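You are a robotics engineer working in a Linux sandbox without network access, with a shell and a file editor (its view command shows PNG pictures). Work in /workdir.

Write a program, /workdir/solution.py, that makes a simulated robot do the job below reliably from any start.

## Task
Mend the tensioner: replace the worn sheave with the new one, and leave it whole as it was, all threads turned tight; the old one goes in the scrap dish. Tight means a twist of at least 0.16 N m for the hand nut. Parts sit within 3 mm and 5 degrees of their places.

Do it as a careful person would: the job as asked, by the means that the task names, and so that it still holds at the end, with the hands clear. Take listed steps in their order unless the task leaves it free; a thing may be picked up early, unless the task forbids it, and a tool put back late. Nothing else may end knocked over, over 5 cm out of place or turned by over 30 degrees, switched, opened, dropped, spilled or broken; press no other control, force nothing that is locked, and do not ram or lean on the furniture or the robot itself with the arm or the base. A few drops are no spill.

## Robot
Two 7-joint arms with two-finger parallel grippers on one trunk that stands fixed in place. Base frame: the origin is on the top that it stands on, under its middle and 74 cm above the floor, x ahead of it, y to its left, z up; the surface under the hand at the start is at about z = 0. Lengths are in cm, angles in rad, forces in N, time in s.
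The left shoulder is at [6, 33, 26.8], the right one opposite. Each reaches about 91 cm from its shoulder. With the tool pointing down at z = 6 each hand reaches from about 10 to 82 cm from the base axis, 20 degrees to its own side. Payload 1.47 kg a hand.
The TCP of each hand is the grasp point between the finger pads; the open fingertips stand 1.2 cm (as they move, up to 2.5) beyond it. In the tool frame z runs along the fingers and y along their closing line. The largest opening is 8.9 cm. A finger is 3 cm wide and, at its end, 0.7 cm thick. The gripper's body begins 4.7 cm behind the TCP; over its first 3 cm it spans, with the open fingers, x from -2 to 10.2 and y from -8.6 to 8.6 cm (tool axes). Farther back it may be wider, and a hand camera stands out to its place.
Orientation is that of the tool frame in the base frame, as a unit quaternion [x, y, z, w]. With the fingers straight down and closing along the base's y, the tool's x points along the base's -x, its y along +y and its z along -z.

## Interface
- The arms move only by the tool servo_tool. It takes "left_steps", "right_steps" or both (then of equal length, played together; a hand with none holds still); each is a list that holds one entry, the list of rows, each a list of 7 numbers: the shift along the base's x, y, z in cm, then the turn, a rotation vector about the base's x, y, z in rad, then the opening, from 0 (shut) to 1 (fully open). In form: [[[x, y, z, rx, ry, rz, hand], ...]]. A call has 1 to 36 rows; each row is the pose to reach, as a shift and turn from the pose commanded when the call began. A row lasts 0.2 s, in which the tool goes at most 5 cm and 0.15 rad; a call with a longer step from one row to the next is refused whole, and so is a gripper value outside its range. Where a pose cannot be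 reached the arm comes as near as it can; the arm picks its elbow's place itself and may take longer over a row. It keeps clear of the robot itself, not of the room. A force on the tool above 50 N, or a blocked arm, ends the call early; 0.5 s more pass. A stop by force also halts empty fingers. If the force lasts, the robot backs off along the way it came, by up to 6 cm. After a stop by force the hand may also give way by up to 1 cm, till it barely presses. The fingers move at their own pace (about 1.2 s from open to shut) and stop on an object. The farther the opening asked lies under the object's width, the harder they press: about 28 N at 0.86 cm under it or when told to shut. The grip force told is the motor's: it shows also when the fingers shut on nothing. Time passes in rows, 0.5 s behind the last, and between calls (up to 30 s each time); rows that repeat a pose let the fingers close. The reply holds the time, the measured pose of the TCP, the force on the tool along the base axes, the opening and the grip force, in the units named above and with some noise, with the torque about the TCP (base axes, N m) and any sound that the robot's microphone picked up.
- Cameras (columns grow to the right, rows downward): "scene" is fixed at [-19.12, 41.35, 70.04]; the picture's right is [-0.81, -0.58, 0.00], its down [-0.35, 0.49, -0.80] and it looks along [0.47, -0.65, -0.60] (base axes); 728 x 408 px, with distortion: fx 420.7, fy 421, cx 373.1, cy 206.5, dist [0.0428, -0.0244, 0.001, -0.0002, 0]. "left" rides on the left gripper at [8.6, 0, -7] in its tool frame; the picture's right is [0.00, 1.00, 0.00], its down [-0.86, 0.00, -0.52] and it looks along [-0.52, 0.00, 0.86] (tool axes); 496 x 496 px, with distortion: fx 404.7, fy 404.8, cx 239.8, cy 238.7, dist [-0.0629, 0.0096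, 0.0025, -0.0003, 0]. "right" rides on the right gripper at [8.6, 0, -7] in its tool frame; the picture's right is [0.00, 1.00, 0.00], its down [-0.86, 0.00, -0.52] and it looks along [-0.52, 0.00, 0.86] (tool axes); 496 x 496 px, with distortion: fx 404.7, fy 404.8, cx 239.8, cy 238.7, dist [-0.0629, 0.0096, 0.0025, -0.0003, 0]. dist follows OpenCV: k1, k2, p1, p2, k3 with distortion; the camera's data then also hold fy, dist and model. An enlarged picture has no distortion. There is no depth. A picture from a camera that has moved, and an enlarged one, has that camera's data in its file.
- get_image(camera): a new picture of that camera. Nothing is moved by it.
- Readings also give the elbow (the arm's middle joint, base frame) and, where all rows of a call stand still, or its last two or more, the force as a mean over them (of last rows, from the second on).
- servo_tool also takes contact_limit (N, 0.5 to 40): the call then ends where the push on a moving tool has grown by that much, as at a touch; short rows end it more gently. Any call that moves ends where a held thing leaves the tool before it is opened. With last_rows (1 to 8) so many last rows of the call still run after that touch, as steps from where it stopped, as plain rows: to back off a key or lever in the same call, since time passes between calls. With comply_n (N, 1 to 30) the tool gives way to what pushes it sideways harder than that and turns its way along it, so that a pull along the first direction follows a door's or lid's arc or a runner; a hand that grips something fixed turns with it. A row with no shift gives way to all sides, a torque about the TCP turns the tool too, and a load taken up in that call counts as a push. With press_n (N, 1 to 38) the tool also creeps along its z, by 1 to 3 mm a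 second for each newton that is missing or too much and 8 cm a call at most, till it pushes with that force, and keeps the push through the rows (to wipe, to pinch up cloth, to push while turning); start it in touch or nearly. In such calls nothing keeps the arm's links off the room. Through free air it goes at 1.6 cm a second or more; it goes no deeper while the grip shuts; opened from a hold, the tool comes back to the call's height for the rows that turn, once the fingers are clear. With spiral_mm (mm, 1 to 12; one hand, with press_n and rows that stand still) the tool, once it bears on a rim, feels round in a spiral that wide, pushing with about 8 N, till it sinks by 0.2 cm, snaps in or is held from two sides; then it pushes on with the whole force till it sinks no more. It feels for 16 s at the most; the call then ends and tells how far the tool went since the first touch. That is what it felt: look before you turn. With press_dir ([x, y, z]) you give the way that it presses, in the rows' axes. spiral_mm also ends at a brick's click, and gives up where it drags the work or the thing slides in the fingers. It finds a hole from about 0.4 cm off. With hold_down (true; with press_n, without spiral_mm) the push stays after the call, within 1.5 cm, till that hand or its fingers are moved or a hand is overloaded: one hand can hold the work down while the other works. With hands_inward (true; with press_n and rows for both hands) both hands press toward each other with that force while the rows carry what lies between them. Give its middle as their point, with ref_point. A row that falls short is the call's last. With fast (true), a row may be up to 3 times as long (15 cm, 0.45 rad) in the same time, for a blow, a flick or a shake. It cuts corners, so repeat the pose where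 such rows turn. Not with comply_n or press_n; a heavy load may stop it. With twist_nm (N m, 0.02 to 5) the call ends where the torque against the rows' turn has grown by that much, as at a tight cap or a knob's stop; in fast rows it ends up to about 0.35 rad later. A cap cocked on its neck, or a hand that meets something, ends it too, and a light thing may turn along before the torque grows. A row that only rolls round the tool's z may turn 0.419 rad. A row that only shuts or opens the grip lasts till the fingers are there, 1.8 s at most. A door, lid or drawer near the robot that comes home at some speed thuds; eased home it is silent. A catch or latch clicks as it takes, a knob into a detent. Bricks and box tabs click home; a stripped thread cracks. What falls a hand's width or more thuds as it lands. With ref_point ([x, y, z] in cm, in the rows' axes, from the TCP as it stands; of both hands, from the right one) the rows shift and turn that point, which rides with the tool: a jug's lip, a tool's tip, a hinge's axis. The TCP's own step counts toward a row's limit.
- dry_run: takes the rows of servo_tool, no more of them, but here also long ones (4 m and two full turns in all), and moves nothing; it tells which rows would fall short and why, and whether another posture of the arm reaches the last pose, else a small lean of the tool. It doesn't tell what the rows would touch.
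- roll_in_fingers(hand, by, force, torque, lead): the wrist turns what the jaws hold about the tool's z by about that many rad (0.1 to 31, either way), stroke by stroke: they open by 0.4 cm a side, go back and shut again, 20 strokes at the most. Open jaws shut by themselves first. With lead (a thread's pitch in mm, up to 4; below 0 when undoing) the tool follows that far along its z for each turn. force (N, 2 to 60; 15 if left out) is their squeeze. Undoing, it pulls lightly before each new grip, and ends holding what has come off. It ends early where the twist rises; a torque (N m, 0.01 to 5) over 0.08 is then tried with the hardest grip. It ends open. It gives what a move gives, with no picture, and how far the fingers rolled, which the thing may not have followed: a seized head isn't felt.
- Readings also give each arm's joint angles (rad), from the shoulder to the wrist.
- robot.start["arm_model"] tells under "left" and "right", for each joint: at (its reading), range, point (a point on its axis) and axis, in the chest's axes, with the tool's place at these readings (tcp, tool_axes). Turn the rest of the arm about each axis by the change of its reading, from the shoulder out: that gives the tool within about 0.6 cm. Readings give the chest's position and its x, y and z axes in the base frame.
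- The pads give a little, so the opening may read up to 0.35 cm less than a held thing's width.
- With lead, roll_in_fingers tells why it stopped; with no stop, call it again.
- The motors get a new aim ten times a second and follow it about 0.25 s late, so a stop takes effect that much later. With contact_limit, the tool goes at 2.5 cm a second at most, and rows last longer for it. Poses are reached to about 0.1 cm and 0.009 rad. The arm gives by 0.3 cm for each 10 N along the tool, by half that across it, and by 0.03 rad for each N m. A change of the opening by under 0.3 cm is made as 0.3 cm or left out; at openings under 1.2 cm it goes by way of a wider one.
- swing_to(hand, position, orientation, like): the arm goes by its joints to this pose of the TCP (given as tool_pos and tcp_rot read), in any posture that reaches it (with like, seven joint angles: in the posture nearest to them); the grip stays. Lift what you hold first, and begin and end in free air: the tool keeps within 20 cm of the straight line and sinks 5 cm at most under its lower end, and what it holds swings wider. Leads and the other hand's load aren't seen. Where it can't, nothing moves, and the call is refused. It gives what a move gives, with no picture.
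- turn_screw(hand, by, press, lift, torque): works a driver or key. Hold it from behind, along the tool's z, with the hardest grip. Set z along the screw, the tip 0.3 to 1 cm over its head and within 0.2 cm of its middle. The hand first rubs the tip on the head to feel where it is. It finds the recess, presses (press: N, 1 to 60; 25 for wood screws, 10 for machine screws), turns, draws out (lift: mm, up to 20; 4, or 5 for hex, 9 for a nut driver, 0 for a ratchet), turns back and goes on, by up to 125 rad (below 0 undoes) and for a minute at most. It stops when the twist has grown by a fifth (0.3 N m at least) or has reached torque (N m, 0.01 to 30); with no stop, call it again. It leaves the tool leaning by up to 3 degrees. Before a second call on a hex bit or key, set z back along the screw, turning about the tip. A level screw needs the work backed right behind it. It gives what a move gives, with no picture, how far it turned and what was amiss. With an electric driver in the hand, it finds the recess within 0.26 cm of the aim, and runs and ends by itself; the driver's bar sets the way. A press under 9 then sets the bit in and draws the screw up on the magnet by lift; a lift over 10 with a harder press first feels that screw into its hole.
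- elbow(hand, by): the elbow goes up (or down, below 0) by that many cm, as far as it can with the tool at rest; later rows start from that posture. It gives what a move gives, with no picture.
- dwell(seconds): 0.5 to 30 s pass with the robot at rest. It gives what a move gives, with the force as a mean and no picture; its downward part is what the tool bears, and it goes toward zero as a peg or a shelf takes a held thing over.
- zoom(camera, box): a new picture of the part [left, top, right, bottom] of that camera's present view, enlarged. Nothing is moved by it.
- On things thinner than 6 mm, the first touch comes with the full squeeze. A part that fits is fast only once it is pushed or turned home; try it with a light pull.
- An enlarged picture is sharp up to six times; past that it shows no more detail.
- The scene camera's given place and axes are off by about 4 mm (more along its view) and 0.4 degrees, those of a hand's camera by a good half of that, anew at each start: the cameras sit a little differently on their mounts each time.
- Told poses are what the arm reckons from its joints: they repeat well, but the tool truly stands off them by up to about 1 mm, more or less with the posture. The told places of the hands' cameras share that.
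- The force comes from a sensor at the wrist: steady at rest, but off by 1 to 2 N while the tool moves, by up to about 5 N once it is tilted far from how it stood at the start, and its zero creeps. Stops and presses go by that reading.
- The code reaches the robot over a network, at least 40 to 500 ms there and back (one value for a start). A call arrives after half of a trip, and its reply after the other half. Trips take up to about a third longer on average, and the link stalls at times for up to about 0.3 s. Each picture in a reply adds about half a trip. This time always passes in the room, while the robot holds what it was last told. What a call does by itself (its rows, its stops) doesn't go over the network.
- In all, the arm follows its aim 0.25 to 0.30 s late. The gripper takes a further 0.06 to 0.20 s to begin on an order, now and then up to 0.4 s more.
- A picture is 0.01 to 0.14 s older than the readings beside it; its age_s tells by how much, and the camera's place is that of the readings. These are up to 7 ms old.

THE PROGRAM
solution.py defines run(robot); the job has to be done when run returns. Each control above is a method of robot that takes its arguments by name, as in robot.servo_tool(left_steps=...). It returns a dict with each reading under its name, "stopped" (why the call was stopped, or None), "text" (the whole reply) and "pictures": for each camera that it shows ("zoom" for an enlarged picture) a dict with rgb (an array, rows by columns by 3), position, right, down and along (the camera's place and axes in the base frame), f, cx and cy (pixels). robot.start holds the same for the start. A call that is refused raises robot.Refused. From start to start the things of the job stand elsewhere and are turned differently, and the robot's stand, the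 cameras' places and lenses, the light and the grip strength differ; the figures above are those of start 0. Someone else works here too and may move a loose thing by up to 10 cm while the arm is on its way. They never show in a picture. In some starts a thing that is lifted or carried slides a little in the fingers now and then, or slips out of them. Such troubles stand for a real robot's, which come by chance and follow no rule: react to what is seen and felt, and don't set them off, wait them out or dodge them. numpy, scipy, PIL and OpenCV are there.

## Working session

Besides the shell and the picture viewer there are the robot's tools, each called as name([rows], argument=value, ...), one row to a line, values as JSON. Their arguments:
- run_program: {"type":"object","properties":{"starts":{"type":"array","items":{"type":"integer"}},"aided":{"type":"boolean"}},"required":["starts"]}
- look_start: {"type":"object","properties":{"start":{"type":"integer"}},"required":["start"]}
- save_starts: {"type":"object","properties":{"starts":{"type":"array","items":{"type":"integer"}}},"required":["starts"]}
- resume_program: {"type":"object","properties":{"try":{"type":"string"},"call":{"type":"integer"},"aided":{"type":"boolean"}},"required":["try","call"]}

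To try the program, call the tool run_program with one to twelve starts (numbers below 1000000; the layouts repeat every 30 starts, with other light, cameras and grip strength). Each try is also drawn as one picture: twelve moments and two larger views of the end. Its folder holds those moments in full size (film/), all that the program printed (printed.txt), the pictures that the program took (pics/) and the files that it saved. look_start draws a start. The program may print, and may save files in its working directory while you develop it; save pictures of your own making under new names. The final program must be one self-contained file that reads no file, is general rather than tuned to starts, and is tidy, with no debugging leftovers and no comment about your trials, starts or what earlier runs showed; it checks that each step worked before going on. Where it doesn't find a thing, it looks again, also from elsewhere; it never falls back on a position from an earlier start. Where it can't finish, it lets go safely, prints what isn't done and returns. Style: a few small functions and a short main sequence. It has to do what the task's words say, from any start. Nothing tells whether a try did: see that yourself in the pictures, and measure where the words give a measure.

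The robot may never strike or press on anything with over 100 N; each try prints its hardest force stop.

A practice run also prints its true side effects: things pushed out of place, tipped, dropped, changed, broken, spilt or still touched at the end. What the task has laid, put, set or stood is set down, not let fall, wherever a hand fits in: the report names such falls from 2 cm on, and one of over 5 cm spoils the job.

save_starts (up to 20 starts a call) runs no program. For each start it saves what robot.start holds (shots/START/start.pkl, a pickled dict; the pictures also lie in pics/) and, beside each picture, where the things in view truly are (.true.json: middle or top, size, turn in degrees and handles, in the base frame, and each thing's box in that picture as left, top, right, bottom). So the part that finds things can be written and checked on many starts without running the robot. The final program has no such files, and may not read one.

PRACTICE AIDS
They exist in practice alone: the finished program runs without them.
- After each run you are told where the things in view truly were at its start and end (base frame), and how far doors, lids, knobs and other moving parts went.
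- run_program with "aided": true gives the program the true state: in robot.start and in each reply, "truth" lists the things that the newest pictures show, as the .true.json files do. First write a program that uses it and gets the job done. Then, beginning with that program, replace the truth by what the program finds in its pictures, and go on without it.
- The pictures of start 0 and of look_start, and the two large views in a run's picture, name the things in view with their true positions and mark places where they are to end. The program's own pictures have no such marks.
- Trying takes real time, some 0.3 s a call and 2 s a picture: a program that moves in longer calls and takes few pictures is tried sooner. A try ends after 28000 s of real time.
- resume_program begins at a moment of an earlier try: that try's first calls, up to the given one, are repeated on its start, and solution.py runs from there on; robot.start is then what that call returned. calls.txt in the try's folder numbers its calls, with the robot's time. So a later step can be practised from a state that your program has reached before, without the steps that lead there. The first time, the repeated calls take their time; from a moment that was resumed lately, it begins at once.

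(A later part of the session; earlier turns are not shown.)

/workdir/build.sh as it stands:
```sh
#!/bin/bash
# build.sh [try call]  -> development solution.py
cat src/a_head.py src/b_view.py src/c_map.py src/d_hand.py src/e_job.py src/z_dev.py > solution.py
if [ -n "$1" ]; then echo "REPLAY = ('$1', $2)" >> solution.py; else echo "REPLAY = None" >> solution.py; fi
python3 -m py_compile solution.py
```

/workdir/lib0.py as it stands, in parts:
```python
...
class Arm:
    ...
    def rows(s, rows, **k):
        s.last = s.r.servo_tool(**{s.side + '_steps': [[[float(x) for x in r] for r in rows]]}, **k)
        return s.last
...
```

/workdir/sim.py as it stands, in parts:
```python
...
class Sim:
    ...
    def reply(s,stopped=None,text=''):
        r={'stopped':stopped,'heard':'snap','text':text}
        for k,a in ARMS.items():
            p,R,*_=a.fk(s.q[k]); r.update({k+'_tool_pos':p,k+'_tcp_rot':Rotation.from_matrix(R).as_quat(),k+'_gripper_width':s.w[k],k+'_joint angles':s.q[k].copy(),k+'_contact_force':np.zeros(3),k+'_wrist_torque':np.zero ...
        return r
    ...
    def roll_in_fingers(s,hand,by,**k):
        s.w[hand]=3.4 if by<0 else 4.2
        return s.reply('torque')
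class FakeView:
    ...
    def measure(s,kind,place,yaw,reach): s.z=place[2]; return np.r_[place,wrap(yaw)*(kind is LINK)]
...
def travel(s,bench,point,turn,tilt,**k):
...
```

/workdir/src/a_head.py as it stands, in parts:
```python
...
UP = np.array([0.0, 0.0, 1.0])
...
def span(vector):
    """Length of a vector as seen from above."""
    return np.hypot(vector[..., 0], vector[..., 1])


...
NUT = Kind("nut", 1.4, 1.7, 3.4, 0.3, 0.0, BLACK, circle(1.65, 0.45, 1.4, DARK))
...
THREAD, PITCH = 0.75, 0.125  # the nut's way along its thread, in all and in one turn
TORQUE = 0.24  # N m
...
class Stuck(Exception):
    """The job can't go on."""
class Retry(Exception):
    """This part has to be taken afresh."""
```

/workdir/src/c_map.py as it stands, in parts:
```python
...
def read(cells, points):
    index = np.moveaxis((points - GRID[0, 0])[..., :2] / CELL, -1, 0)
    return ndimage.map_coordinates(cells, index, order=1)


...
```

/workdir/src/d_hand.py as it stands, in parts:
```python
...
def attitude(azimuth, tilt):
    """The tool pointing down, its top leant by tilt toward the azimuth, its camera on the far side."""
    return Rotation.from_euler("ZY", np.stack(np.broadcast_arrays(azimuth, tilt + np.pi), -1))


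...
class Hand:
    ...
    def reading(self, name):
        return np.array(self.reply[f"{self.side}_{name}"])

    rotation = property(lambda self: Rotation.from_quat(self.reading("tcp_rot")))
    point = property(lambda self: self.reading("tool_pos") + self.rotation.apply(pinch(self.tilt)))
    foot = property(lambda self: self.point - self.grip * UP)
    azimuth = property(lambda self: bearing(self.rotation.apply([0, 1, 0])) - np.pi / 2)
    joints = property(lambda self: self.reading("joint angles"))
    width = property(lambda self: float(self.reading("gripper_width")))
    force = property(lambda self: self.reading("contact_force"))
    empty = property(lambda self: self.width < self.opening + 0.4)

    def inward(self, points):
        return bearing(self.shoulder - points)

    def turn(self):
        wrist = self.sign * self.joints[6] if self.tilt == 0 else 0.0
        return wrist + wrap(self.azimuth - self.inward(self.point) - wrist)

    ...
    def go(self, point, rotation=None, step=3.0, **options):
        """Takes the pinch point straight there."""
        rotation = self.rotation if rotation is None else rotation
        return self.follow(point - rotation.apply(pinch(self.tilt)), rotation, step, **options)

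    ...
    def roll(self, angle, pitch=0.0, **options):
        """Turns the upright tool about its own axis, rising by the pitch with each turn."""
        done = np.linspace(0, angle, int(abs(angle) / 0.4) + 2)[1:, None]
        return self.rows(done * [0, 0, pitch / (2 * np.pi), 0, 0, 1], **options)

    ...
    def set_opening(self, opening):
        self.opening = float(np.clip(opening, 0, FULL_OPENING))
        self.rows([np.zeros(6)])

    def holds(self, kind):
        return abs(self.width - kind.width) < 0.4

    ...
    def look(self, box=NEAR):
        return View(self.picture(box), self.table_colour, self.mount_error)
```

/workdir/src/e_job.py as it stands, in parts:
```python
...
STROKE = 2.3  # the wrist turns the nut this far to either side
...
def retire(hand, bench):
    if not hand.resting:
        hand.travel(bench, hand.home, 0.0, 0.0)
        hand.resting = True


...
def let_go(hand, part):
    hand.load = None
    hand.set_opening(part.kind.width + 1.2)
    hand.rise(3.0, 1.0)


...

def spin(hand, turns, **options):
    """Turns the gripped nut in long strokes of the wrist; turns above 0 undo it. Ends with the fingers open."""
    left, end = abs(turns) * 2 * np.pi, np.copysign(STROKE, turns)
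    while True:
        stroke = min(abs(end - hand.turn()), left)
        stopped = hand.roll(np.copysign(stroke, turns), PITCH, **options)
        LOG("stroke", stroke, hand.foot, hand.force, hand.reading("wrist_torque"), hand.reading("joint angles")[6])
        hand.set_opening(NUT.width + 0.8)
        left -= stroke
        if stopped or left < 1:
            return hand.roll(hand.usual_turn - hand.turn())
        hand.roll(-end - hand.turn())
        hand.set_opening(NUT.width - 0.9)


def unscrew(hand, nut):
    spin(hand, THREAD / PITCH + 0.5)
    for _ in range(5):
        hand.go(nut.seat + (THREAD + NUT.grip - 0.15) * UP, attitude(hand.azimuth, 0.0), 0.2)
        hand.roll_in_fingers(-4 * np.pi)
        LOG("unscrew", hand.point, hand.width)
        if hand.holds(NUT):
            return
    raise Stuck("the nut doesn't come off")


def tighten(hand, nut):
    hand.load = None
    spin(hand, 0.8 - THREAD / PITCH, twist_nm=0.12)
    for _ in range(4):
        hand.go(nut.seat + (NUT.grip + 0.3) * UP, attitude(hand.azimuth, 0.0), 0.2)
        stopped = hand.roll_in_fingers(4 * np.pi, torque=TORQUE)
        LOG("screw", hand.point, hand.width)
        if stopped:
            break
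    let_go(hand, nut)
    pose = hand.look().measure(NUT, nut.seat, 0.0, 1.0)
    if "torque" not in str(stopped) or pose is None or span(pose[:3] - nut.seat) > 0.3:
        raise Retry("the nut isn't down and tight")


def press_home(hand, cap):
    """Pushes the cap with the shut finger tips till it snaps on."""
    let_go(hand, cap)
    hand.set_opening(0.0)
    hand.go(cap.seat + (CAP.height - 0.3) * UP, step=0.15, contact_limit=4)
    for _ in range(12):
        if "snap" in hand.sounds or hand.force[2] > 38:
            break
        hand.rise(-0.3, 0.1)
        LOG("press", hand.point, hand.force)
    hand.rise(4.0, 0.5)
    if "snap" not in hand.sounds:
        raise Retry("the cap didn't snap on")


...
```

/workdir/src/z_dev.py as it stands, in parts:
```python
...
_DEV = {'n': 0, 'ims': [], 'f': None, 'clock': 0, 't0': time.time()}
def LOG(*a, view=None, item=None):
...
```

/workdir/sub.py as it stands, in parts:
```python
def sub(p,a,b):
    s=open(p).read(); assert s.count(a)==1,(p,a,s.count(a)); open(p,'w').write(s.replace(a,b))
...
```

```bash
cd /workdir && cat sub.py; grep -c "torque grew" runs/03[4-9]_*/log.txt | grep -v ":0"; grep -h "fingers rolled" runs/037_*/log.txt | cut -c1-140 | sort -k6 | head -40; grep -n "roll_in_fingers\|\.roll(\|TORQUE\|twist" src/*.py
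```

```text
def sub(p,a,b):
    s=open(p).read(); assert s.count(a)==1,(p,a,s.count(a)); open(p,'w').write(s.replace(a,b))
A,B,C,D,E=['src/'+x for x in ('a_head.py','b_view.py','c_map.py','d_hand.py','e_job.py')]
runs/036_start13/log.txt:1
[146]   >> fingers rolled: -2.094 | strokes: 2 | stopped: it has come off its thread and is still held
[146]   >> fingers rolled: -3.84 | strokes: 2 | stopped: it has come off its thread and is still held
[147]   >> fingers rolled: -2.094 | strokes: 2 | stopped: it has come off its thread and is still held
[147]   >> fingers rolled: -3.316 | strokes: 2 | stopped: it has come off its thread and is still held
[149]   >> fingers rolled: -2.094 | strokes: 2 | stopped: it has come off its thread and is still held
[149]   >> fingers rolled: -5.411 | strokes: 2 | stopped: it has come off its thread and is still held
[151]   >> fingers rolled: -5.411 | strokes: 2 | stopped: it has come off its thread and is still held
[152]   >> fingers rolled: -5.411 | strokes: 2 | stopped: it has come off its thread and is still held
[153]   >> fingers rolled: -5.411 | strokes: 2 | stopped: it has come off its thread and is still held
[153]   >> fingers rolled: -5.411 | strokes: 2 | stopped: it has come off its thread and is still held
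[264]   >> fingers rolled: -2.094 | strokes: 2 | stopped: it has come off its thread and is still held
[146]   >> fingers rolled: -4.712 | strokes: 3 | stopped: it has come off its thread and is still held
[375]   >> fingers rolled: 6.301 | strokes: 4 | stopped: the twist at the wrist rose to the torque asked for
[439]   >> fingers rolled: 5.69 | strokes: 4 | stopped: the twist at the wrist rose to the torque asked for
[442]   >> fingers rolled: 5.969 | strokes: 4 | stopped: the twist at the wrist rose to the torque asked for
[570]   >> fingers rolled: 6.056 | strokes: 4 | stopped: the twist at the wrist rose to the torque asked for
[664]   >> fingers rolled: 5.952 | strokes: 4 | stopped: the twist at the wrist rose to the torque asked for
[915]   >> fingers rolled: 6.056 | strokes: 4 | stopped: the twist at the wrist rose to the torque asked for
[377]   >> fingers rolled: 6.109 | strokes: 5 | stopped: the twist at the wrist rose to the torque asked for
[440]   >> fingers rolled: 5.882 | strokes: 5 | stopped: the twist at the wrist rose to the torque asked for
[449]   >> fingers rolled: 5.725 | strokes: 5 | stopped: the twist at the wrist rose to the torque asked for
[458]   >> fingers rolled: 6.318 | strokes: 5 | stopped: the twist at the wrist rose to the torque asked for
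[469]   >> fingers rolled: 6.178 | strokes: 5 | stopped: the twist at the wrist rose to the torque asked for
[508]   >> fingers rolled: 6.178 | strokes: 5 | stopped: the twist at the wrist rose to the torque asked for
src/a_head.py:98:TORQUE = 0.24  # N m
src/d_hand.py:41:        self.twist, self.leeway = 0.0, 0.5  # the middle and half the width of the upper arm's allowed twist
src/d_hand.py:102:    def roll_in_fingers(self, angle, **options):
src/d_hand.py:104:        self.reply = self.robot.roll_in_fingers(
src/d_hand.py:202:        """The arm twists as the tool moves. This undoes that: by small steps, or in free air if it has flipped over."""
src/d_hand.py:204:            excess = self.joints[2] - self.twist
src/e_job.py:417:        stopped = hand.roll(np.copysign(stroke, turns), PITCH, **options)
src/e_job.py:422:            return hand.roll(hand.usual_turn - hand.turn())
src/e_job.py:423:        hand.roll(-end - hand.turn())
src/e_job.py:431:        hand.roll_in_fingers(-4 * np.pi)
src/e_job.py:440:    spin(hand, 0.8 - THREAD / PITCH, twist_nm=0.12)
src/e_job.py:443:        stopped = hand.roll_in_fingers(4 * np.pi, torque=TORQUE)
src/e_job.py:619:            hand.twist, hand.leeway = -0.3 * hand.sign, 0.25
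```

```bash
cd /workdir && cp -r src src_v4c && cat > ed8.py <<'EOF'
from sub import *
sub(A, 'TORQUE = 0.24  # N m', 'TORQUE, TIGHT = 0.28, 0.2  # N m: the twist to put on the nut, and the least that it has to go on bearing')
sub(D, '''    empty = property(''', '''    torque = property(lambda self: self.reading("wrist_torque")[2])
    empty = property(''')
sub(D, '''    def roll_in_fingers(self, angle, **options):
        """Screws the nut between the fingers in by the robot's short strokes. Gives the reason if it stopped."""
        self.reply = self.robot.roll_in_fingers(
            hand=self.side, by=angle, force=30, lead=float(np.copysign(10 * PITCH, angle)), **options)
        self.opening = NUT.width - 1.2 if self.holds(NUT) else self.width
        return self.reply["stopped"]
''', '''    def work_off_nut(self):
        """Undoes the nut by the robot's own strokes and trial pulls. Gives whether it has come off and is held."""
        self.reply = self.robot.roll_in_fingers(hand=self.side, by=-4 * np.pi, force=30, lead=-10 * PITCH)
        self.opening = NUT.width - 1.2 if self.holds(NUT) else self.width
        return self.holds(NUT)
''')
s = open(E).read()
a, b = s.index('def spin('), s.index('def press_home(')
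s = s[:a] + '''def spin(hand, turns, **options):
    """Turns the nut in long strokes of the wrist; turns above 0 undo it. Ends with the fingers open."""
    left, end = abs(turns) * 2 * np.pi, np.copysign(STROKE, turns)
    while True:
        hand.set_opening(NUT.width - 1.2)
        stroke = min(abs(end - hand.turn()), left)
        stopped = hand.roll(np.copysign(stroke, turns), PITCH, **options)
        LOG("stroke", stroke, hand.foot, hand.force, hand.reading("wrist_torque"), hand.reading("joint angles")[6])
        hand.set_opening(NUT.width + 0.8)
        left -= stroke
        if stopped or left < 1:
            return hand.roll(hand.usual_turn - hand.turn())
        hand.roll(-end - hand.turn())


def unscrew(hand, nut):
    spin(hand, THREAD / PITCH + 0.5)
    for _ in range(5):
        hand.go(nut.seat + (THREAD + NUT.grip - 0.15) * UP, attitude(hand.azimuth, 0.0), 0.2)
        if hand.work_off_nut():
            LOG("unscrew", hand.point, hand.width)
            return
    raise Stuck("the nut doesn't come off")


def stands_firm(hand, steps):
    """Turns the nut on by at most so many small steps and lets go. Gives whether it bore a lasting twist."""
    unloaded = hand.torque
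    hand.set_opening(NUT.width - 1.2)
    for step in range(steps):
        hand.roll(-0.025)
        if hand.torque - unloaded > TORQUE:
            break
    LOG("twist", step, hand.torque - unloaded)
    hand.rows([np.zeros(6)] * 4)
    twist = hand.torque - unloaded
    LOG("held", twist, hand.force, hand.sounds)
    hand.set_opening(NUT.width + 0.8)
    return twist > TIGHT


def tighten(hand, nut):
    """Runs the nut down, twists it tight (the wrist springs back from a stop by twist), and tries it once more."""
    hand.load = None
    for _ in range(4):
        spin(hand, (nut.seat[2] - hand.foot[2]) / PITCH - 1, twist_nm=0.12)
        hand.go(nut.seat + (NUT.grip + 0.2) * UP, attitude(hand.azimuth, 0.0), 0.2)
        tight = stands_firm(hand, 24) and stands_firm(hand, 4)
        if tight:
            break
    let_go(hand, nut)
    pose = hand.look().measure(NUT, nut.seat, 0.0, 1.0)
    if not tight or pose is None or span(pose[:3] - nut.seat) > 0.3:
        raise Retry("the nut isn't down and tight")


''' + s[b:]
s = s.replace('''    for step in range(steps):
        hand.roll(-0.025)
        if hand.torque - unloaded > TORQUE:
            break
    LOG("twist", step, hand.torque - unloaded)
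''', '''    for _ in range(steps):
        hand.roll(-0.025)
        if hand.torque - unloaded > TORQUE:
            break
    LOG("twist", _, hand.torque - unloaded)
''')
open(E, 'w').write(s)
EOF
PYTHONPATH=. python3 ed8.py && cat > x14.py <<'EOF'

# ---- after the whole job: how much twist does it take to undo the nut?
def tr(hand):
    out = ''
    for it in hand.reply.get('truth') or []:
        if 'nut' in it['name'] or 'link' in it['name']:
            out += f" | {it['name'][-4:]} {it['yaw']:.0f} t{it['tilt']}"
    return out
def say(*a): print(*a, file=_DEV['f'], flush=True)
_mend, _tighten, _who = mend, tighten, {}
def tighten(hand, nut):
    _tighten(hand, nut); _who.update(hand=hand, nut=nut)
    say('TIGHTENED', tr(hand))
def mend(hands, bench):
    _mend(hands, bench)
    hand, nut = _who['hand'], _who['nut']
    hand.opening = 4.6
    hand.travel(bench, nut.seat + 4 * UP, hand.usual_turn + 0.4, 0.0)
    hand.go(nut.seat + 0.5 * UP, step=0.3)
    t0 = hand.torque
    say('BEFORE', tr(hand))
    hand.set_opening(NUT.width - 1.2)
    say('GRIPPED', round(hand.torque - t0, 2), tr(hand))
    out = []
    for i in range(12):
        hand.roll(0.004)
        out.append(round(float(hand.torque - t0), 2))
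        if min(out) < -0.12 and out[-1] > min(out) + 0.1: break
    say('UNDO', out, tr(hand))
    hand.set_opening(4.2)
    say('AGAIN', stands_firm(hand, 10), tr(hand))
    let_go(hand, nut)
    retire(hand, bench)
EOF
sed -i "s/r.update({k+'_tool_pos'/r.update({k+'_tool_pos'/; s/k+'_wrist_torque':np.zeros(3)/k+'_wrist_torque':np.array([0,0,0.3*(s.w[k]==3.4)])/" sim.py
./build.sh; export OMP_NUM_THREADS=1; X="collar_up=lambda v,p:False" N=3 timeout 550 python3 sim.py 0 0 2 5 9 3 2>&1 | tail -20
```

```text
Traceback (most recent call last):
  File "/workdir/sim.py", line 68, in <module>
    B=pickle.load(open('tmp/benches.pkl','rb'))
                  ~~~~^^^^^^^^^^^^^^^^^^^^^^^^
FileNotFoundError: [Errno 2] No such file or directory: 'tmp/benches.pkl'
```

```bash
cd /workdir && ls -la tmp | head -40; grep -l "benches.pkl" *.py; ls runs | wc -l; ls runs/*/tape.pkl | wc -l; ls shots | head -40
```

```text
total 53032
drwxr-xr-x  2 agent agent     4096 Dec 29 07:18 .
drwxr-xr-x 19 agent agent     4096 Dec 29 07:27 ..
-rw-r--r--  1 agent agent   448074 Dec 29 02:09 a.png
-rw-r--r--  1 agent agent 23633123 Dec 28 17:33 caps.pkl
-rw-r--r--  1 agent agent     3011 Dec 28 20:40 ed.py
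-rw-r--r--  1 agent agent     3827 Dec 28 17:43 ed1.py
-rw-r--r--  1 agent agent     2692 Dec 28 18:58 ed2.py
-rw-r--r--  1 agent agent   147827 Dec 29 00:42 frees.png
-rw-r--r--  1 agent agent 24491777 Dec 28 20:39 joints.pkl
-rw-r--r--  1 agent agent    23922 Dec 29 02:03 l.txt
-rw-r--r--  1 agent agent    24475 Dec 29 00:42 l10.txt
-rw-r--r--  1 agent agent    71902 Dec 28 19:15 m.png
-rw-r--r--  1 agent agent  3316912 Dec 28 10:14 m2.png
-rw-r--r--  1 agent agent  1152716 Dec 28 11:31 n.png
-rw-r--r--  1 agent agent   955622 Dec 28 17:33 w.png
sim.py
t11.py
w1.py
140
82
0
1
10
11
12
13
14
15
16
17
18
19
2
20
21
22
23
24
25
26
27
28
29
3
4
5
6
7
8
9
```

```bash
cd /workdir && ./build.sh && cat x14.py >> solution.py && python3 -m py_compile solution.py
```

```text
(no output)
```

run_program(starts=[0,2,6,8,9,11,12,14,15,17,18,20], aided=true)

```text
start 0: the program ran to its end; ended at 1048 s after 520 calls; force stops 0; side effects: none; picture: runs/046_start0/film.png
truly, at the start (base frame, cm): line sheave middle [28.0, -15.0, 3.1], turned -90.0 degrees; new sheave middle [13.4, 5.4, 0.9], turned 66.0 degrees; line sheave middle [28.0, -15.0, 8.5], turned -90.0 degrees; line sheave middle [28.0, -15.0, 11.2], turned -90.0 degrees; guard link middle [30.8, -15.0, 12.4], turned -90.0 degrees; hand nut middle [28.0, -15.0, 13.7], turned -90.0 degrees; thread cap middle [28.0, -15.0, 15.3], turned -90.0 degrees; worn sheave middle [28.0, -15.0, 5.8], turned -90.0 degrees; scrap dish inside top [29.0, -50.0, 0.4], turned -90.0 degrees; scrap dish middle [29.0, -50.0, 1.5], turned -90.0 degrees; leaflet middle [51.3, -17.0, 13.3], turned -90.0 degrees
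truly, at the end (base frame, cm): line sheave middle [28.0, -15.0, 3.1], turned -90.0 degrees; new sheave middle [28.0, -15.0, 5.8], turned -135.0 degrees; line sheave middle [28.0, -15.0, 8.5], turned -89.0 degrees; line sheave middle [28.0, -15.0, 11.2], turned -90.0 degrees; guard link middle [30.8, -15.0, 12.5], turned -91.0 degrees; hand nut middle [28.0, -15.0, 13.7], turned 35.0 degrees; thread cap middle [28.0, -15.0, 15.3], turned -91.0 degrees; worn sheave middle [29.0, -50.0, 1.3], turned -65.0 degrees; scrap dish inside top [29.0, -50.0, 0.4], turned -90.0 degrees
The tensioner is mended and the worn sheave is in the scrap dish.

start 2: the program ran to its end; ended at 1072 s after 533 calls; force stops 0; side effects: none; picture: runs/046_start2/film.png
truly, at the start (base frame, cm): line sheave middle [28.0, -25.0, 3.1], turned -90.0 degrees; new sheave middle [19.0, -3.0, 0.9], turned 35.0 degrees; line sheave middle [28.0, -25.0, 8.5], turned -90.0 degrees; line sheave middle [28.0, -25.0, 11.2], turned -90.0 degrees; guard link middle [30.8, -25.0, 12.4], turned -90.0 degrees; hand nut middle [28.0, -25.0, 13.7], turned -90.0 degrees; thread cap middle [28.0, -25.0, 15.3], turned -90.0 degrees; worn sheave middle [28.0, -25.0, 5.8], turned -90.0 degrees; scrap dish inside top [29.0, -60.0, 0.4], turned -90.0 degrees; leaflet middle [52.7, -11.1, 13.3], turned -105.0 degrees; scrap dish middle [29.0, -60.0, 1.5], turned -90.0 degrees
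truly, at the end (base frame, cm): line sheave middle [28.0, -25.0, 3.1], turned -90.0 degrees; new sheave middle [28.0, -25.0, 5.8], turned 151.0 degrees; line sheave middle [28.0, -25.0, 8.5], turned -91.0 degrees; line sheave middle [28.0, -25.0, 11.2], turned -88.0 degrees; guard link middle [30.8, -25.0, 12.5], turned -92.0 degrees; hand nut middle [28.0, -25.0, 13.7], turned 40.0 degrees; thread cap middle [28.0, -25.0, 15.3], turned -91.0 degrees; worn sheave middle [29.0, -60.5, 1.3], turned -155.0 degrees; scrap dish inside top [29.0, -60.0, 0.4], turned -90.0 degrees
The tensioner is mended and the worn sheave is in the scrap dish.

start 6: the program ran to its end; ended at 1288 s after 678 calls; force stops 0; side effects: none; picture: runs/046_start6/film.png
truly, at the start (base frame, cm): line sheave middle [23.0, -10.0, 3.1], turned -90.0 degrees; new sheave middle [26.2, 15.3, 0.9], turned -123.0 degrees; line sheave middle [23.0, -10.0, 8.5], turned -90.0 degrees; line sheave middle [23.0, -10.0, 11.2], turned -90.0 degrees; guard link middle [25.8, -10.0, 12.4], turned -90.0 degrees; hand nut middle [23.0, -10.0, 13.7], turned -90.0 degrees; thread cap middle [23.0, -10.0, 15.3], turned -90.0 degrees; worn sheave middle [23.0, -10.0, 5.8], turned -90.0 degrees; scrap dish inside top [24.0, -45.0, 0.4], turned -90.0 degrees; leaflet middle [51.1, -2.4, 13.3], turned -91.0 degrees; scrap dish middle [24.0, -45.0, 1.5], turned -90.0 degrees
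truly, at the end (base frame, cm): line sheave middle [23.0, -10.0, 3.1], turned -90.0 degrees; new sheave middle [23.0, -10.0, 5.8], turned 141.0 degrees; line sheave middle [23.0, -10.0, 8.5], turned -95.0 degrees; line sheave middle [23.0, -10.0, 11.2], turned -93.0 degrees; guard link middle [25.8, -10.0, 12.4], turned -91.0 degrees; hand nut middle [23.0, -10.0, 13.7], turned 48.0 degrees; thread cap middle [23.0, -10.0, 15.3], turned -93.0 degrees; worn sheave middle [23.9, -45.5, 1.3], turned 172.0 degrees; scrap dish inside top [24.0, -45.0, 0.4], turned -90.0 degrees
Trying again: the link slipped out of the fingers.
Trying again: the link slipped out of the fingers.
The tensioner is mended and the worn sheave is in the scrap dish.

start 8: the program ran to its end; ended at 1123 s after 610 calls; force stops 0; side effects: none; picture: runs/046_start8/film.png
truly, at the start (base frame, cm): line sheave middle [23.0, -15.0, 3.1], turned -90.0 degrees; line sheave middle [23.0, -15.0, 8.5], turned -90.0 degrees; line sheave middle [23.0, -15.0, 11.2], turned -90.0 degrees; guard link middle [25.8, -15.0, 12.4], turned -90.0 degrees; hand nut middle [23.0, -15.0, 13.7], turned -90.0 degrees; thread cap middle [23.0, -15.0, 15.3], turned -90.0 degrees; worn sheave middle [23.0, -15.0, 5.8], turned -90.0 degrees; scrap dish inside top [24.0, -50.0, 0.4], turned -90.0 degrees; leaflet middle [46.9, -27.9, 13.3], turned -80.0 degrees; scrap dish middle [24.0, -50.0, 1.5], turned -90.0 degrees
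truly, at the end (base frame, cm): line sheave middle [23.0, -15.0, 3.1], turned -90.0 degrees; new sheave middle [23.0, -15.0, 5.8], turned -77.0 degrees; line sheave middle [23.0, -15.0, 8.5], turned -89.0 degrees; line sheave middle [23.0, -15.0, 11.2], turned -120.0 degrees; guard link middle [25.8, -15.0, 12.4], turned -91.0 degrees; hand nut middle [23.0, -15.0, 13.7], turned 50.0 degrees; thread cap middle [23.0, -15.0, 15.3], turned -90.0 degrees; worn sheave middle [24.0, -50.0, 1.3], turned 49.0 degrees; scrap dish inside top [24.0, -50.0, 0.4], turned -90.0 degrees; leaflet middle [46.9, -27.9, 13.3], turned -80.0 degrees
Trying again: the sheave isn't where it was.
Trying again: the sheave has slid in the fingers.
Trying again: the sheave slipped out of the fingers.
The tensioner is mended and the worn sheave is in the scrap dish.

start 9: the program ran to its end; ended at 800 s after 443 calls; force stops 0; side effects: none; picture: runs/046_start9/film.png
truly, at the start (base frame, cm): line sheave middle [55.0, 2.0, 3.1], turned -180.0 degrees; new sheave middle [76.8, -6.9, 0.9], turned 23.0 degrees; line sheave middle [55.0, 2.0, 8.5], turned -180.0 degrees; line sheave middle [55.0, 2.0, 11.2], turned -180.0 degrees; guard link middle [55.0, -0.8, 12.4], turned -180.0 degrees; hand nut middle [55.0, 2.0, 13.7], turned -180.0 degrees; thread cap middle [55.0, 2.0, 15.3], turned -180.0 degrees; worn sheave middle [55.0, 2.0, 5.8], turned -180.0 degrees; scrap dish inside top [20.0, 1.0, 0.4], turned -180.0 degrees; scrap dish middle [20.0, 1.0, 1.5], turned -180.0 degrees
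truly, at the end (base frame, cm): line sheave middle [55.0, 2.0, 3.1], turned -180.0 degrees; new sheave middle [55.0, 2.0, 5.8], turned -1.0 degrees; line sheave middle [55.0, 2.0, 8.5], turned -179.0 degrees; line sheave middle [55.0, 2.0, 11.2], turned -178.0 degrees; guard link middle [55.0, -0.8, 12.5], turned 178.0 degrees; hand nut middle [55.0, 2.0, 13.7], turned -44.0 degrees; thread cap middle [55.0, 2.0, 15.3], turned -177.0 degrees; worn sheave middle [19.5, 1.0, 1.3], turned 86.0 degrees; scrap dish inside top [20.0, 1.0, 0.4], turned -180.0 degrees
The tensioner is mended and the worn sheave is in the scrap dish.

start 11: the program ran to its end; ended at 1164 s after 651 calls; force stops 0; side effects: none; picture: runs/046_start11/film.png
truly, at the start (base frame, cm): line sheave middle [23.0, -5.0, 3.1], turned -90.0 degrees; new sheave middle [16.3, 7.3, 0.9], turned -64.0 degrees; line sheave middle [23.0, -5.0, 8.5], turned -90.0 degrees; line sheave middle [23.0, -5.0, 11.2], turned -90.0 degrees; guard link middle [25.8, -5.0, 12.4], turned -90.0 degrees; hand nut middle [23.0, -5.0, 13.7], turned -90.0 degrees; thread cap middle [23.0, -5.0, 15.3], turned -90.0 degrees; worn sheave middle [23.0, -5.0, 5.8], turned -90.0 degrees; scrap dish inside top [24.0, -40.0, 0.4], turned -90.0 degrees; leaflet middle [47.8, -6.8, 13.3], turned -104.0 degrees; scrap dish middle [24.0, -40.0, 1.5], turned -90.0 degrees
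truly, at the end (base frame, cm): line sheave middle [23.0, -5.0, 3.1], turned -90.0 degrees; new sheave middle [22.9, -5.0, 5.8], turned 78.0 degrees; line sheave middle [23.0, -5.0, 8.5], turned -130.0 degrees; line sheave middle [23.0, -5.0, 11.2], turned -98.0 degrees; guard link middle [25.8, -5.0, 12.5], turned -91.0 degrees; hand nut middle [23.0, -5.0, 13.7], turned 54.0 degrees; thread cap middle [23.0, -5.0, 15.3], turned -85.0 degrees; worn sheave middle [23.5, -40.0, 1.3], turned 76.0 degrees; scrap dish inside top [24.0, -40.0, 0.4], turned -90.0 degrees
Trying again: the sheave slipped out of the fingers.
Trying again: the fingers missed the sheave.
The tensioner is mended and the worn sheave is in the scrap dish.

start 12: the program ran to its end; ended at 1026 s after 549 calls; force stops 0; side effects: none; picture: runs/046_start12/film.png
truly, at the start (base frame, cm): line sheave middle [23.0, -25.0, 3.1], turned -90.0 degrees; new sheave middle [37.0, -12.4, 0.9], turned 107.0 degrees; line sheave middle [23.0, -25.0, 8.5], turned -90.0 degrees; line sheave middle [23.0, -25.0, 11.2], turned -90.0 degrees; guard link middle [25.8, -25.0, 12.4], turned -90.0 degrees; hand nut middle [23.0, -25.0, 13.7], turned -90.0 degrees; thread cap middle [23.0, -25.0, 15.3], turned -90.0 degrees; worn sheave middle [23.0, -25.0, 5.8], turned -90.0 degrees; scrap dish inside top [24.0, -60.0, 0.4], turned -90.0 degrees; leaflet middle [54.9, -34.5, 13.3], turned -87.0 degrees; scrap dish middle [24.0, -60.0, 1.5], turned -90.0 degrees
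truly, at the end (base frame, cm): line sheave middle [23.0, -25.0, 3.1], turned -90.0 degrees; new sheave middle [23.0, -25.0, 5.8], turned 74.0 degrees; line sheave middle [23.0, -25.0, 8.5], turned -91.0 degrees; line sheave middle [23.0, -25.0, 11.2], turned -94.0 degrees; guard link middle [25.8, -25.0, 12.5], turned -91.0 degrees; hand nut middle [23.0, -25.0, 13.7], turned 36.0 degrees; thread cap middle [23.0, -25.0, 15.3], turned -91.0 degrees; worn sheave middle [24.0, -60.0, 1.3], turned -147.0 degrees; scrap dish inside top [24.0, -60.0, 0.4], turned -90.0 degrees; leaflet middle [54.9, -34.5, 13.3], turned -87.0 degrees
Trying again: the fingers missed the spacer.
The tensioner is mended and the worn sheave is in the scrap dish.

start 14: the program ran to its end; ended at 1258 s after 603 calls; force stops 0; side effects: none; picture: runs/046_start14/film.png
truly, at the start (base frame, cm): line sheave middle [23.0, -5.0, 3.1], turned -90.0 degrees; new sheave middle [31.7, 32.2, 0.9], turned -7.0 degrees; line sheave middle [23.0, -5.0, 8.5], turned -90.0 degrees; line sheave middle [23.0, -5.0, 11.2], turned -90.0 degrees; guard link middle [25.8, -5.0, 12.4], turned -90.0 degrees; hand nut middle [23.0, -5.0, 13.7], turned -90.0 degrees; thread cap middle [23.0, -5.0, 15.3], turned -90.0 degrees; worn sheave middle [23.0, -5.0, 5.8], turned -90.0 degrees; scrap dish inside top [24.0, -40.0, 0.4], turned -90.0 degrees; leaflet middle [54.6, -15.7, 13.3], turned -83.0 degrees
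truly, at the end (base frame, cm): line sheave middle [23.0, -5.0, 3.1], turned -90.0 degrees; new sheave middle [23.0, -5.0, 5.8], turned 18.0 degrees; line sheave middle [23.0, -5.0, 8.5], turned -93.0 degrees; line sheave middle [23.0, -5.0, 11.2], turned -102.0 degrees; guard link middle [25.8, -5.0, 12.4], turned -91.0 degrees; hand nut middle [23.0, -5.0, 13.7], turned 28.0 degrees; thread cap middle [23.0, -5.0, 15.3], turned -96.0 degrees; worn sheave middle [24.2, -40.9, 1.3], turned -179.0 degrees; scrap dish inside top [24.0, -40.0, 0.4], turned -90.0 degrees
Trying again: the sheave has slid in the fingers.
Trying again: the link slipped out of the fingers.
The tensioner is mended and the worn sheave is in the scrap dish.

start 15: the program ran to its end; ended at 804 s after 453 calls; force stops 0; side effects: none; picture: runs/046_start15/film.png
truly, at the start (base frame, cm): line sheave middle [55.0, 2.0, 3.1], turned 180.0 degrees; new sheave middle [74.9, 14.9, 0.9], turned -102.0 degrees; line sheave middle [55.0, 2.0, 8.5], turned -180.0 degrees; line sheave middle [55.0, 2.0, 11.2], turned -180.0 degrees; guard link middle [55.0, -0.8, 12.4], turned -180.0 degrees; hand nut middle [55.0, 2.0, 13.7], turned -180.0 degrees; thread cap middle [55.0, 2.0, 15.3], turned -180.0 degrees; worn sheave middle [55.0, 2.0, 5.8], turned -180.0 degrees; scrap dish inside top [20.0, 1.0, 0.4], turned -180.0 degrees; leaflet middle [58.2, -27.2, 13.3], turned -166.0 degrees
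truly, at the end (base frame, cm): line sheave middle [55.0, 2.0, 3.1], turned 180.0 degrees; new sheave middle [55.0, 2.0, 5.8], turned -121.0 degrees; line sheave middle [55.0, 2.0, 8.5], turned 174.0 degrees; line sheave middle [55.0, 2.0, 11.2], turned 178.0 degrees; guard link middle [55.1, -0.8, 12.5], turned 180.0 degrees; hand nut middle [55.0, 2.0, 13.7], turned -73.0 degrees; thread cap middle [55.0, 2.0, 15.3], turned 180.0 degrees; worn sheave middle [20.0, 0.9, 1.3], turned 90.0 degrees; scrap dish inside top [20.0, 1.0, 0.4], turned -180.0 degrees; leaflet middle [58.2, -27.2, 13.3], turned -166.0 degrees
The tensioner is mended and the worn sheave is in the scrap dish.

start 17: the program ran to its end; ended at 1157 s after 624 calls; force stops 0; side effects: none; picture: runs/046_start17/film.png
truly, at the start (base frame, cm): line sheave middle [28.0, -15.0, 3.1], turned -90.0 degrees; new sheave middle [35.3, 22.3, 0.9], turned -141.0 degrees; line sheave middle [28.0, -15.0, 8.5], turned -90.0 degrees; line sheave middle [28.0, -15.0, 11.2], turned -90.0 degrees; guard link middle [30.8, -15.0, 12.4], turned -90.0 degrees; hand nut middle [28.0, -15.0, 13.7], turned -90.0 degrees; thread cap middle [28.0, -15.0, 15.3], turned -90.0 degrees; worn sheave middle [28.0, -15.0, 5.8], turned -90.0 degrees; scrap dish inside top [29.0, -50.0, 0.4], turned -90.0 degrees; leaflet middle [52.4, -10.9, 13.3], turned -94.0 degrees; scrap dish middle [29.0, -50.0, 1.5], turned -90.0 degrees
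truly, at the end (base frame, cm): line sheave middle [28.0, -15.0, 3.1], turned -90.0 degrees; new sheave middle [28.0, -15.1, 5.8], turned 148.0 degrees; line sheave middle [28.0, -15.0, 8.5], turned -94.0 degrees; line sheave middle [28.0, -15.0, 11.2], turned -94.0 degrees; guard link middle [30.8, -15.0, 12.4], turned -90.0 degrees; hand nut middle [28.0, -15.0, 13.7], turned 42.0 degrees; thread cap middle [28.0, -15.0, 15.3], turned -96.0 degrees; worn sheave middle [28.5, -50.6, 1.3], turned 162.0 degrees; scrap dish inside top [29.0, -50.0, 0.4], turned -90.0 degrees
Trying again: the fingers missed the sheave.
The tensioner is mended and the worn sheave is in the scrap dish.

start 18: the program ran to its end; ended at 1238 s after 662 calls; force stops 0; side effects: none; picture: runs/046_start18/film.png
truly, at the start (base frame, cm): line sheave middle [23.0, -20.0, 3.1], turned -90.0 degrees; new sheave middle [24.7, 1.8, 0.9], turned 168.0 degrees; line sheave middle [23.0, -20.0, 8.5], turned -90.0 degrees; line sheave middle [23.0, -20.0, 11.2], turned -90.0 degrees; guard link middle [25.8, -20.0, 12.4], turned -90.0 degrees; hand nut middle [23.0, -20.0, 13.7], turned -90.0 degrees; thread cap middle [23.0, -20.0, 15.3], turned -90.0 degrees; worn sheave middle [23.0, -20.0, 5.8], turned -90.0 degrees; leaflet middle [49.8, -28.0, 13.3], turned -90.0 degrees
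truly, at the end (base frame, cm): line sheave middle [23.0, -20.0, 3.1], turned -90.0 degrees; new sheave middle [23.0, -20.0, 5.8], turned -166.0 degrees; line sheave middle [23.0, -20.0, 8.5], turned -96.0 degrees; line sheave middle [23.0, -20.0, 11.2], turned -94.0 degrees; guard link middle [25.8, -20.0, 12.4], turned -91.0 degrees; hand nut middle [23.0, -20.0, 13.7], turned 49.0 degrees; thread cap middle [23.0, -20.0, 15.3], turned -82.0 degrees; worn sheave middle [24.0, -55.5, 1.3], turned 45.0 degrees; scrap dish inside top [24.0, -55.0, 0.4], turned -90.0 degrees; leaflet middle [49.8, -28.0, 13.3], turned -90.0 degrees
Trying again: the spacer slipped out of the fingers.
The tensioner is mended and the worn sheave is in the scrap dish.

start 20: the program ran to its end; ended at 1192 s after 541 calls; force stops 0; side effects: none; picture: runs/046_start20/film.png
truly, at the start (base frame, cm): line sheave middle [23.0, -5.0, 3.1], turned -90.0 degrees; new sheave middle [25.5, 7.6, 0.9], turned 92.0 degrees; line sheave middle [23.0, -5.0, 8.5], turned -90.0 degrees; line sheave middle [23.0, -5.0, 11.2], turned -90.0 degrees; guard link middle [25.8, -5.0, 12.4], turned -90.0 degrees; hand nut middle [23.0, -5.0, 13.7], turned -90.0 degrees; thread cap middle [23.0, -5.0, 15.3], turned -90.0 degrees; worn sheave middle [23.0, -5.0, 5.8], turned -90.0 degrees; scrap dish inside top [24.0, -40.0, 0.4], turned -90.0 degrees; leaflet middle [52.7, -17.7, 13.3], turned -86.0 degrees; scrap dish middle [24.0, -40.0, 1.5], turned -90.0 degrees
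truly, at the end (base frame, cm): line sheave middle [23.0, -5.0, 3.1], turned -90.0 degrees; new sheave middle [23.0, -5.0, 5.8], turned 135.0 degrees; line sheave middle [23.0, -5.0, 8.5], turned -102.0 degrees; line sheave middle [23.0, -5.0, 11.2], turned -91.0 degrees; guard link middle [25.8, -5.0, 12.5], turned -91.0 degrees; hand nut middle [23.0, -5.0, 13.7], turned 33.0 degrees; thread cap middle [23.0, -5.0, 15.3], turned -92.0 degrees; worn sheave middle [23.6, -40.7, 1.3], turned -68.0 degrees; scrap dish inside top [24.0, -40.0, 0.4], turned -90.0 degrees
The tensioner is mended and the worn sheave is in the scrap dish.
```

```bash
cd /workdir; for s in 0 2 6 8 9 11 12 14 15 17 18 20; do echo "== $s"; grep -h "\] twist\|\] held\|TIGHTENED\|BEFORE\|GRIPPED\|UNDO\|AGAIN\|torque grew" runs/046_start$s/log.txt | cut -c1-170 | sed 's/; the commanded.*//'; done
```

```text
== 0
[443]   >> stopped in row 11 (left hand): the torque grew by the amount asked
[459 944s 2897r] twist 11 0.52
[460 945s 2908r] held 0.49 [-0.6 -0.6 -0.2] 
[463 949s 2927r] twist 0 0.49
[464 950s 2938r] held 0.49 [-0.8 -0.3 -0.1] 
TIGHTENED  | link -91 t2 |  nut 34 t0
BEFORE  | link -91 t2 |  nut 34 t0
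GRIPPED 0.01  | link -91 t2 |  nut 34 t0
UNDO [0.01, -0.24, -0.18, -0.27, -0.02]  | link -91 t2 |  nut 35 t0
[510 1031s 3181r] twist 0 0.41
[511 1032s 3194r] held 0.38 [-0.9 -0.1  0. ] snap
AGAIN True  | link -91 t2 |  nut 35 t0
== 2
[445]   >> stopped in row 5 (right hand): the torque grew by the amount asked
[462 946s 2844r] twist 12 0.47
[463 948s 2853r] held 0.46 [ 0.4  0.5 -0.4] 
[466 952s 2869r] twist 0 0.44
[467 953s 2879r] held 0.44 [ 0.   0.  -0.6] 
TIGHTENED  | link -92 t2 |  nut 40 t0
BEFORE  | link -92 t2 |  nut 40 t0
GRIPPED -0.01  | link -92 t2 |  nut 40 t0
UNDO [0.0, -0.21, -0.19, -0.05]  | link -92 t2 |  nut 41 t0
[522 1053s 3158r] twist 1 0.38
[523 1055s 3172r] held 0.34 [ 0.2 -0.5 -0.6] snap
AGAIN True  | link -92 t2 |  nut 40 t0
== 6
[585]   >> stopped in row 5 (right hand): the torque grew by the amount asked
[604 1170s 3528r] twist 14 0.33
[605 1171s 3537r] held 0.31 [ 3.5  1.3 -0.3] 
[608 1175s 3556r] twist 0 0.47
[609 1176s 3569r] held 0.44 [3.2 1.  0. ] 
TIGHTENED  | link -91 t2 |  nut 47 t0
BEFORE  | link -91 t2 |  nut 47 t0
GRIPPED 0.01  | link -91 t2 |  nut 47 t0
UNDO [-0.2, -0.26, -0.23, -0.04]  | link -91 t2 |  nut 49 t0
[665 1266s 3831r] twist 1 0.43
[666 1267s 3842r] held 0.38 [-0.6  0.6  0.2] snap
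AGAIN True  | link -91 t2 |  nut 48 t0
== 8
[533]   >> stopped in row 4 (right hand): the torque grew by the amount asked
[541 1023s 3015r] twist 3 0.41
[542 1024s 3025r] held 0.3 [ 0.6 -1.1  0.3] 
[545 1028s 3040r] twist 0 0.44
[546 1029s 3051r] held 0.43 [ 0.2 -0.9  0.2] 
TIGHTENED  | link -91 t2 |  nut 50 t0
BEFORE  | link -91 t2 |  nut 50 t0
GRIPPED 0.01  | link -91 t2 |  nut 50 t0
UNDO [0.02, 0.01, -0.17, -0.19, -0.2, -0.18, -0.21, -0.18, -0.17, -0.25, -0.24, -0.21]  | link -91 t2 |  nut 50 t0
[601 1110s 3413r] twist 1 0.49
[602 1112s 3431r] held 0.44 [ 0.4 -3.4  1.4] snap
AGAIN True  | link -91 t2 |  nut 50 t0
== 9
[384]   >> stopped in row 12 (left hand): the torque grew by the amount asked
[389 710s 2190r] twist 0 0.39
[390 712s 2202r] held 0.37 [-2.2 -1.3  0.6] 
[393 715s 2219r] twist 0 0.41
[394 716s 2229r] held 0.38 [-2.1 -1.2  0.7] 
TIGHTENED  | link 178 t2 |  nut -45 t0
BEFORE  | link 178 t2 |  nut -45 t0
GRIPPED -0.02  | link 178 t2 |  nut -45 t0
UNDO [-0.01, -0.2, -0.18, -0.02]  | link 178 t2 |  nut -44 t0
[436 788s 2429r] twist 0 0.38
[437 789s 2438r] held 0.38 [-2.4 -2.1  0.9] snap
AGAIN True  | link 178 t2 |  nut -44 t0
== 11
[562]   >> stopped in row 5 (right hand): the torque grew by the amount asked
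[576 1046s 2975r] twist 9 0.49
[577 1048s 2985r] held 0.49 [0.  0.5 0.3] 
[580 1051s 2998r] twist 0 0.48
[581 1052s 3008r] held 0.48 [0.2 0.1 0.6] 
TIGHTENED  | link -91 t2 |  nut 55 t0
BEFORE  | link -91 t2 |  nut 55 t0
GRIPPED -0.01  | link -91 t2 |  nut 55 t0
UNDO [-0.23, -0.23, -0.23, -0.04]  | link -91 t2 |  nut 56 t0
[637 1141s 3285r] twist 1 0.29
[638 1142s 3299r] held 0.35 [-0.1  0.1  0.4] snap
AGAIN True  | link -91 t2 |  nut 54 t0
== 12
[471]   >> stopped in row 5 (right hand): the torque grew by the amount asked
[488 933s 2894r] twist 12 0.3
[489 935s 2902r] held 0.24 [-3.1  2.3  0.5] 
[492 939s 2921r] twist 0 0.37
[493 940s 2930r] held 0.38 [-2.8  1.1  0.5] 
TIGHTENED  | link -91 t2 |  nut 36 t0
BEFORE  | link -91 t2 |  nut 36 t0
GRIPPED 0.0  | link -91 t2 |  nut 36 t0
UNDO [0.0, -0.22, -0.24, -0.03]  | link -91 t2 |  nut 37 t0
[539 1012s 3125r] twist 1 0.36
[540 1013s 3134r] held 0.36 [ 0.3  0.7 -0.3] snap
AGAIN True  | link -91 t2 |  nut 36 t0
== 14
[513]   >> stopped in row 6 (right hand): the torque grew by the amount asked
[526 1116s 3264r] twist 8 0.35
[527 1117s 3286r] held 0.33 [ 0.5 -0.9  1.3] 
[531 1122s 3327r] twist 1 0.43
[532 1124s 3346r] held 0.27 [ 0.  -1.   1.4] 
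TIGHTENED  | link -91 t2 |  nut 28 t0
BEFORE  | link -91 t2 |  nut 28 t0
GRIPPED 0.0  | link -91 t2 |  nut 28 t0
UNDO [0.0, -0.25, -0.21, -0.03]  | link -91 t2 |  nut 29 t0
[589 1231s 3662r] twist 0 0.4
[590 1233s 3676r] held 0.39 [ 0.6 -1.   1.3] snap
AGAIN True  | link -91 t2 |  nut 28 t0
== 15
[379]   >> stopped in row 3 (left hand): the torque grew by the amount asked
[395 709s 2294r] twist 11 0.31
[396 710s 2304r] held 0.31 [-3.8 -0.8  0.8] 
[399 713s 2323r] twist 0 0.33
[400 715s 2334r] held 0.32 [-4.4  1.   1.8] 
TIGHTENED  | link 180 t2 |  nut -73 t0
BEFORE  | link 180 t2 |  nut -73 t0
GRIPPED 0.02  | link 180 t2 |  nut -73 t0
UNDO [0.03, 0.06, -0.14, -0.23, -0.24, -0.02]  | link 180 t2 |  nut -72 t0
[446 792s 2583r] twist 1 0.45
[447 793s 2592r] held 0.32 [-2.5 -2.5  0.7] snap
AGAIN True  | link 180 t2 |  nut -73 t0
== 17
[537]   >> stopped in row 5 (right hand): the torque grew by the amount asked
[553 1046s 3036r] twist 11 0.41
[554 1047s 3044r] held 0.41 [ 0.5 -0.7  0.2] 
[557 1050s 3062r] twist 0 0.36
[558 1052s 3073r] held 0.34 [-0.2  0.6  0.1] 
TIGHTENED  | link -90 t2 |  nut 41 t0
BEFORE  | link -90 t2 |  nut 41 t0
GRIPPED 0.02  | link -90 t2 |  nut 41 t0
UNDO [0.0, -0.26, -0.26, -0.23, -0.05]  | link -90 t2 |  nut 43 t0
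[613 1138s 3401r] twist 2 0.37
[614 1139s 3417r] held 0.34 [ 1.2  3.5 -0.3] snap
AGAIN True  | link -90 t2 |  nut 42 t0
== 18
[579]   >> stopped in row 5 (right hand): the torque grew by the amount asked
[600 1149s 3397r] twist 16 0.3
[601 1150s 3414r] held 0.3 [ 0.3 -1.5  0.1] 
[604 1153s 3436r] twist 0 0.36
[605 1155s 3452r] held 0.32 [ 0.2 -1.2  0.2] 
TIGHTENED  | link -91 t2 |  nut 50 t0
BEFORE  | link -91 t2 |  nut 50 t0
GRIPPED -0.01  | link -91 t2 |  nut 50 t0
UNDO [-0.02, -0.24, -0.22, -0.03]  | link -91 t2 |  nut 51 t0
[653 1226s 3696r] twist 2 0.29
[654 1227s 3712r] held 0.29 [-0.4 -1.1  0.3] snap
AGAIN True  | link -91 t2 |  nut 49 t0
== 20
[464]   >> stopped in row 2 (left hand): the torque grew by the amount asked
[480 1072s 3216r] twist 11 0.33
[481 1074s 3229r] held 0.33 [-0.7  0.   0.1] 
[484 1078s 3251r] twist 0 0.3
[485 1080s 3267r] held 0.27 [-0.7  0.1  0.1] 
TIGHTENED  | link -91 t2 |  nut 33 t0
BEFORE  | link -91 t2 |  nut 33 t0
GRIPPED 0.0  | link -91 t2 |  nut 33 t0
UNDO [0.0, -0.19, -0.25, -0.02]  | link -91 t2 |  nut 34 t0
[532 1172s 3585r] twist 1 0.32
[533 1173s 3597r] held 0.3 [-0.8 -0.6  0.3] snap
AGAIN True  | link -91 t2 |  nut 33 t0
```

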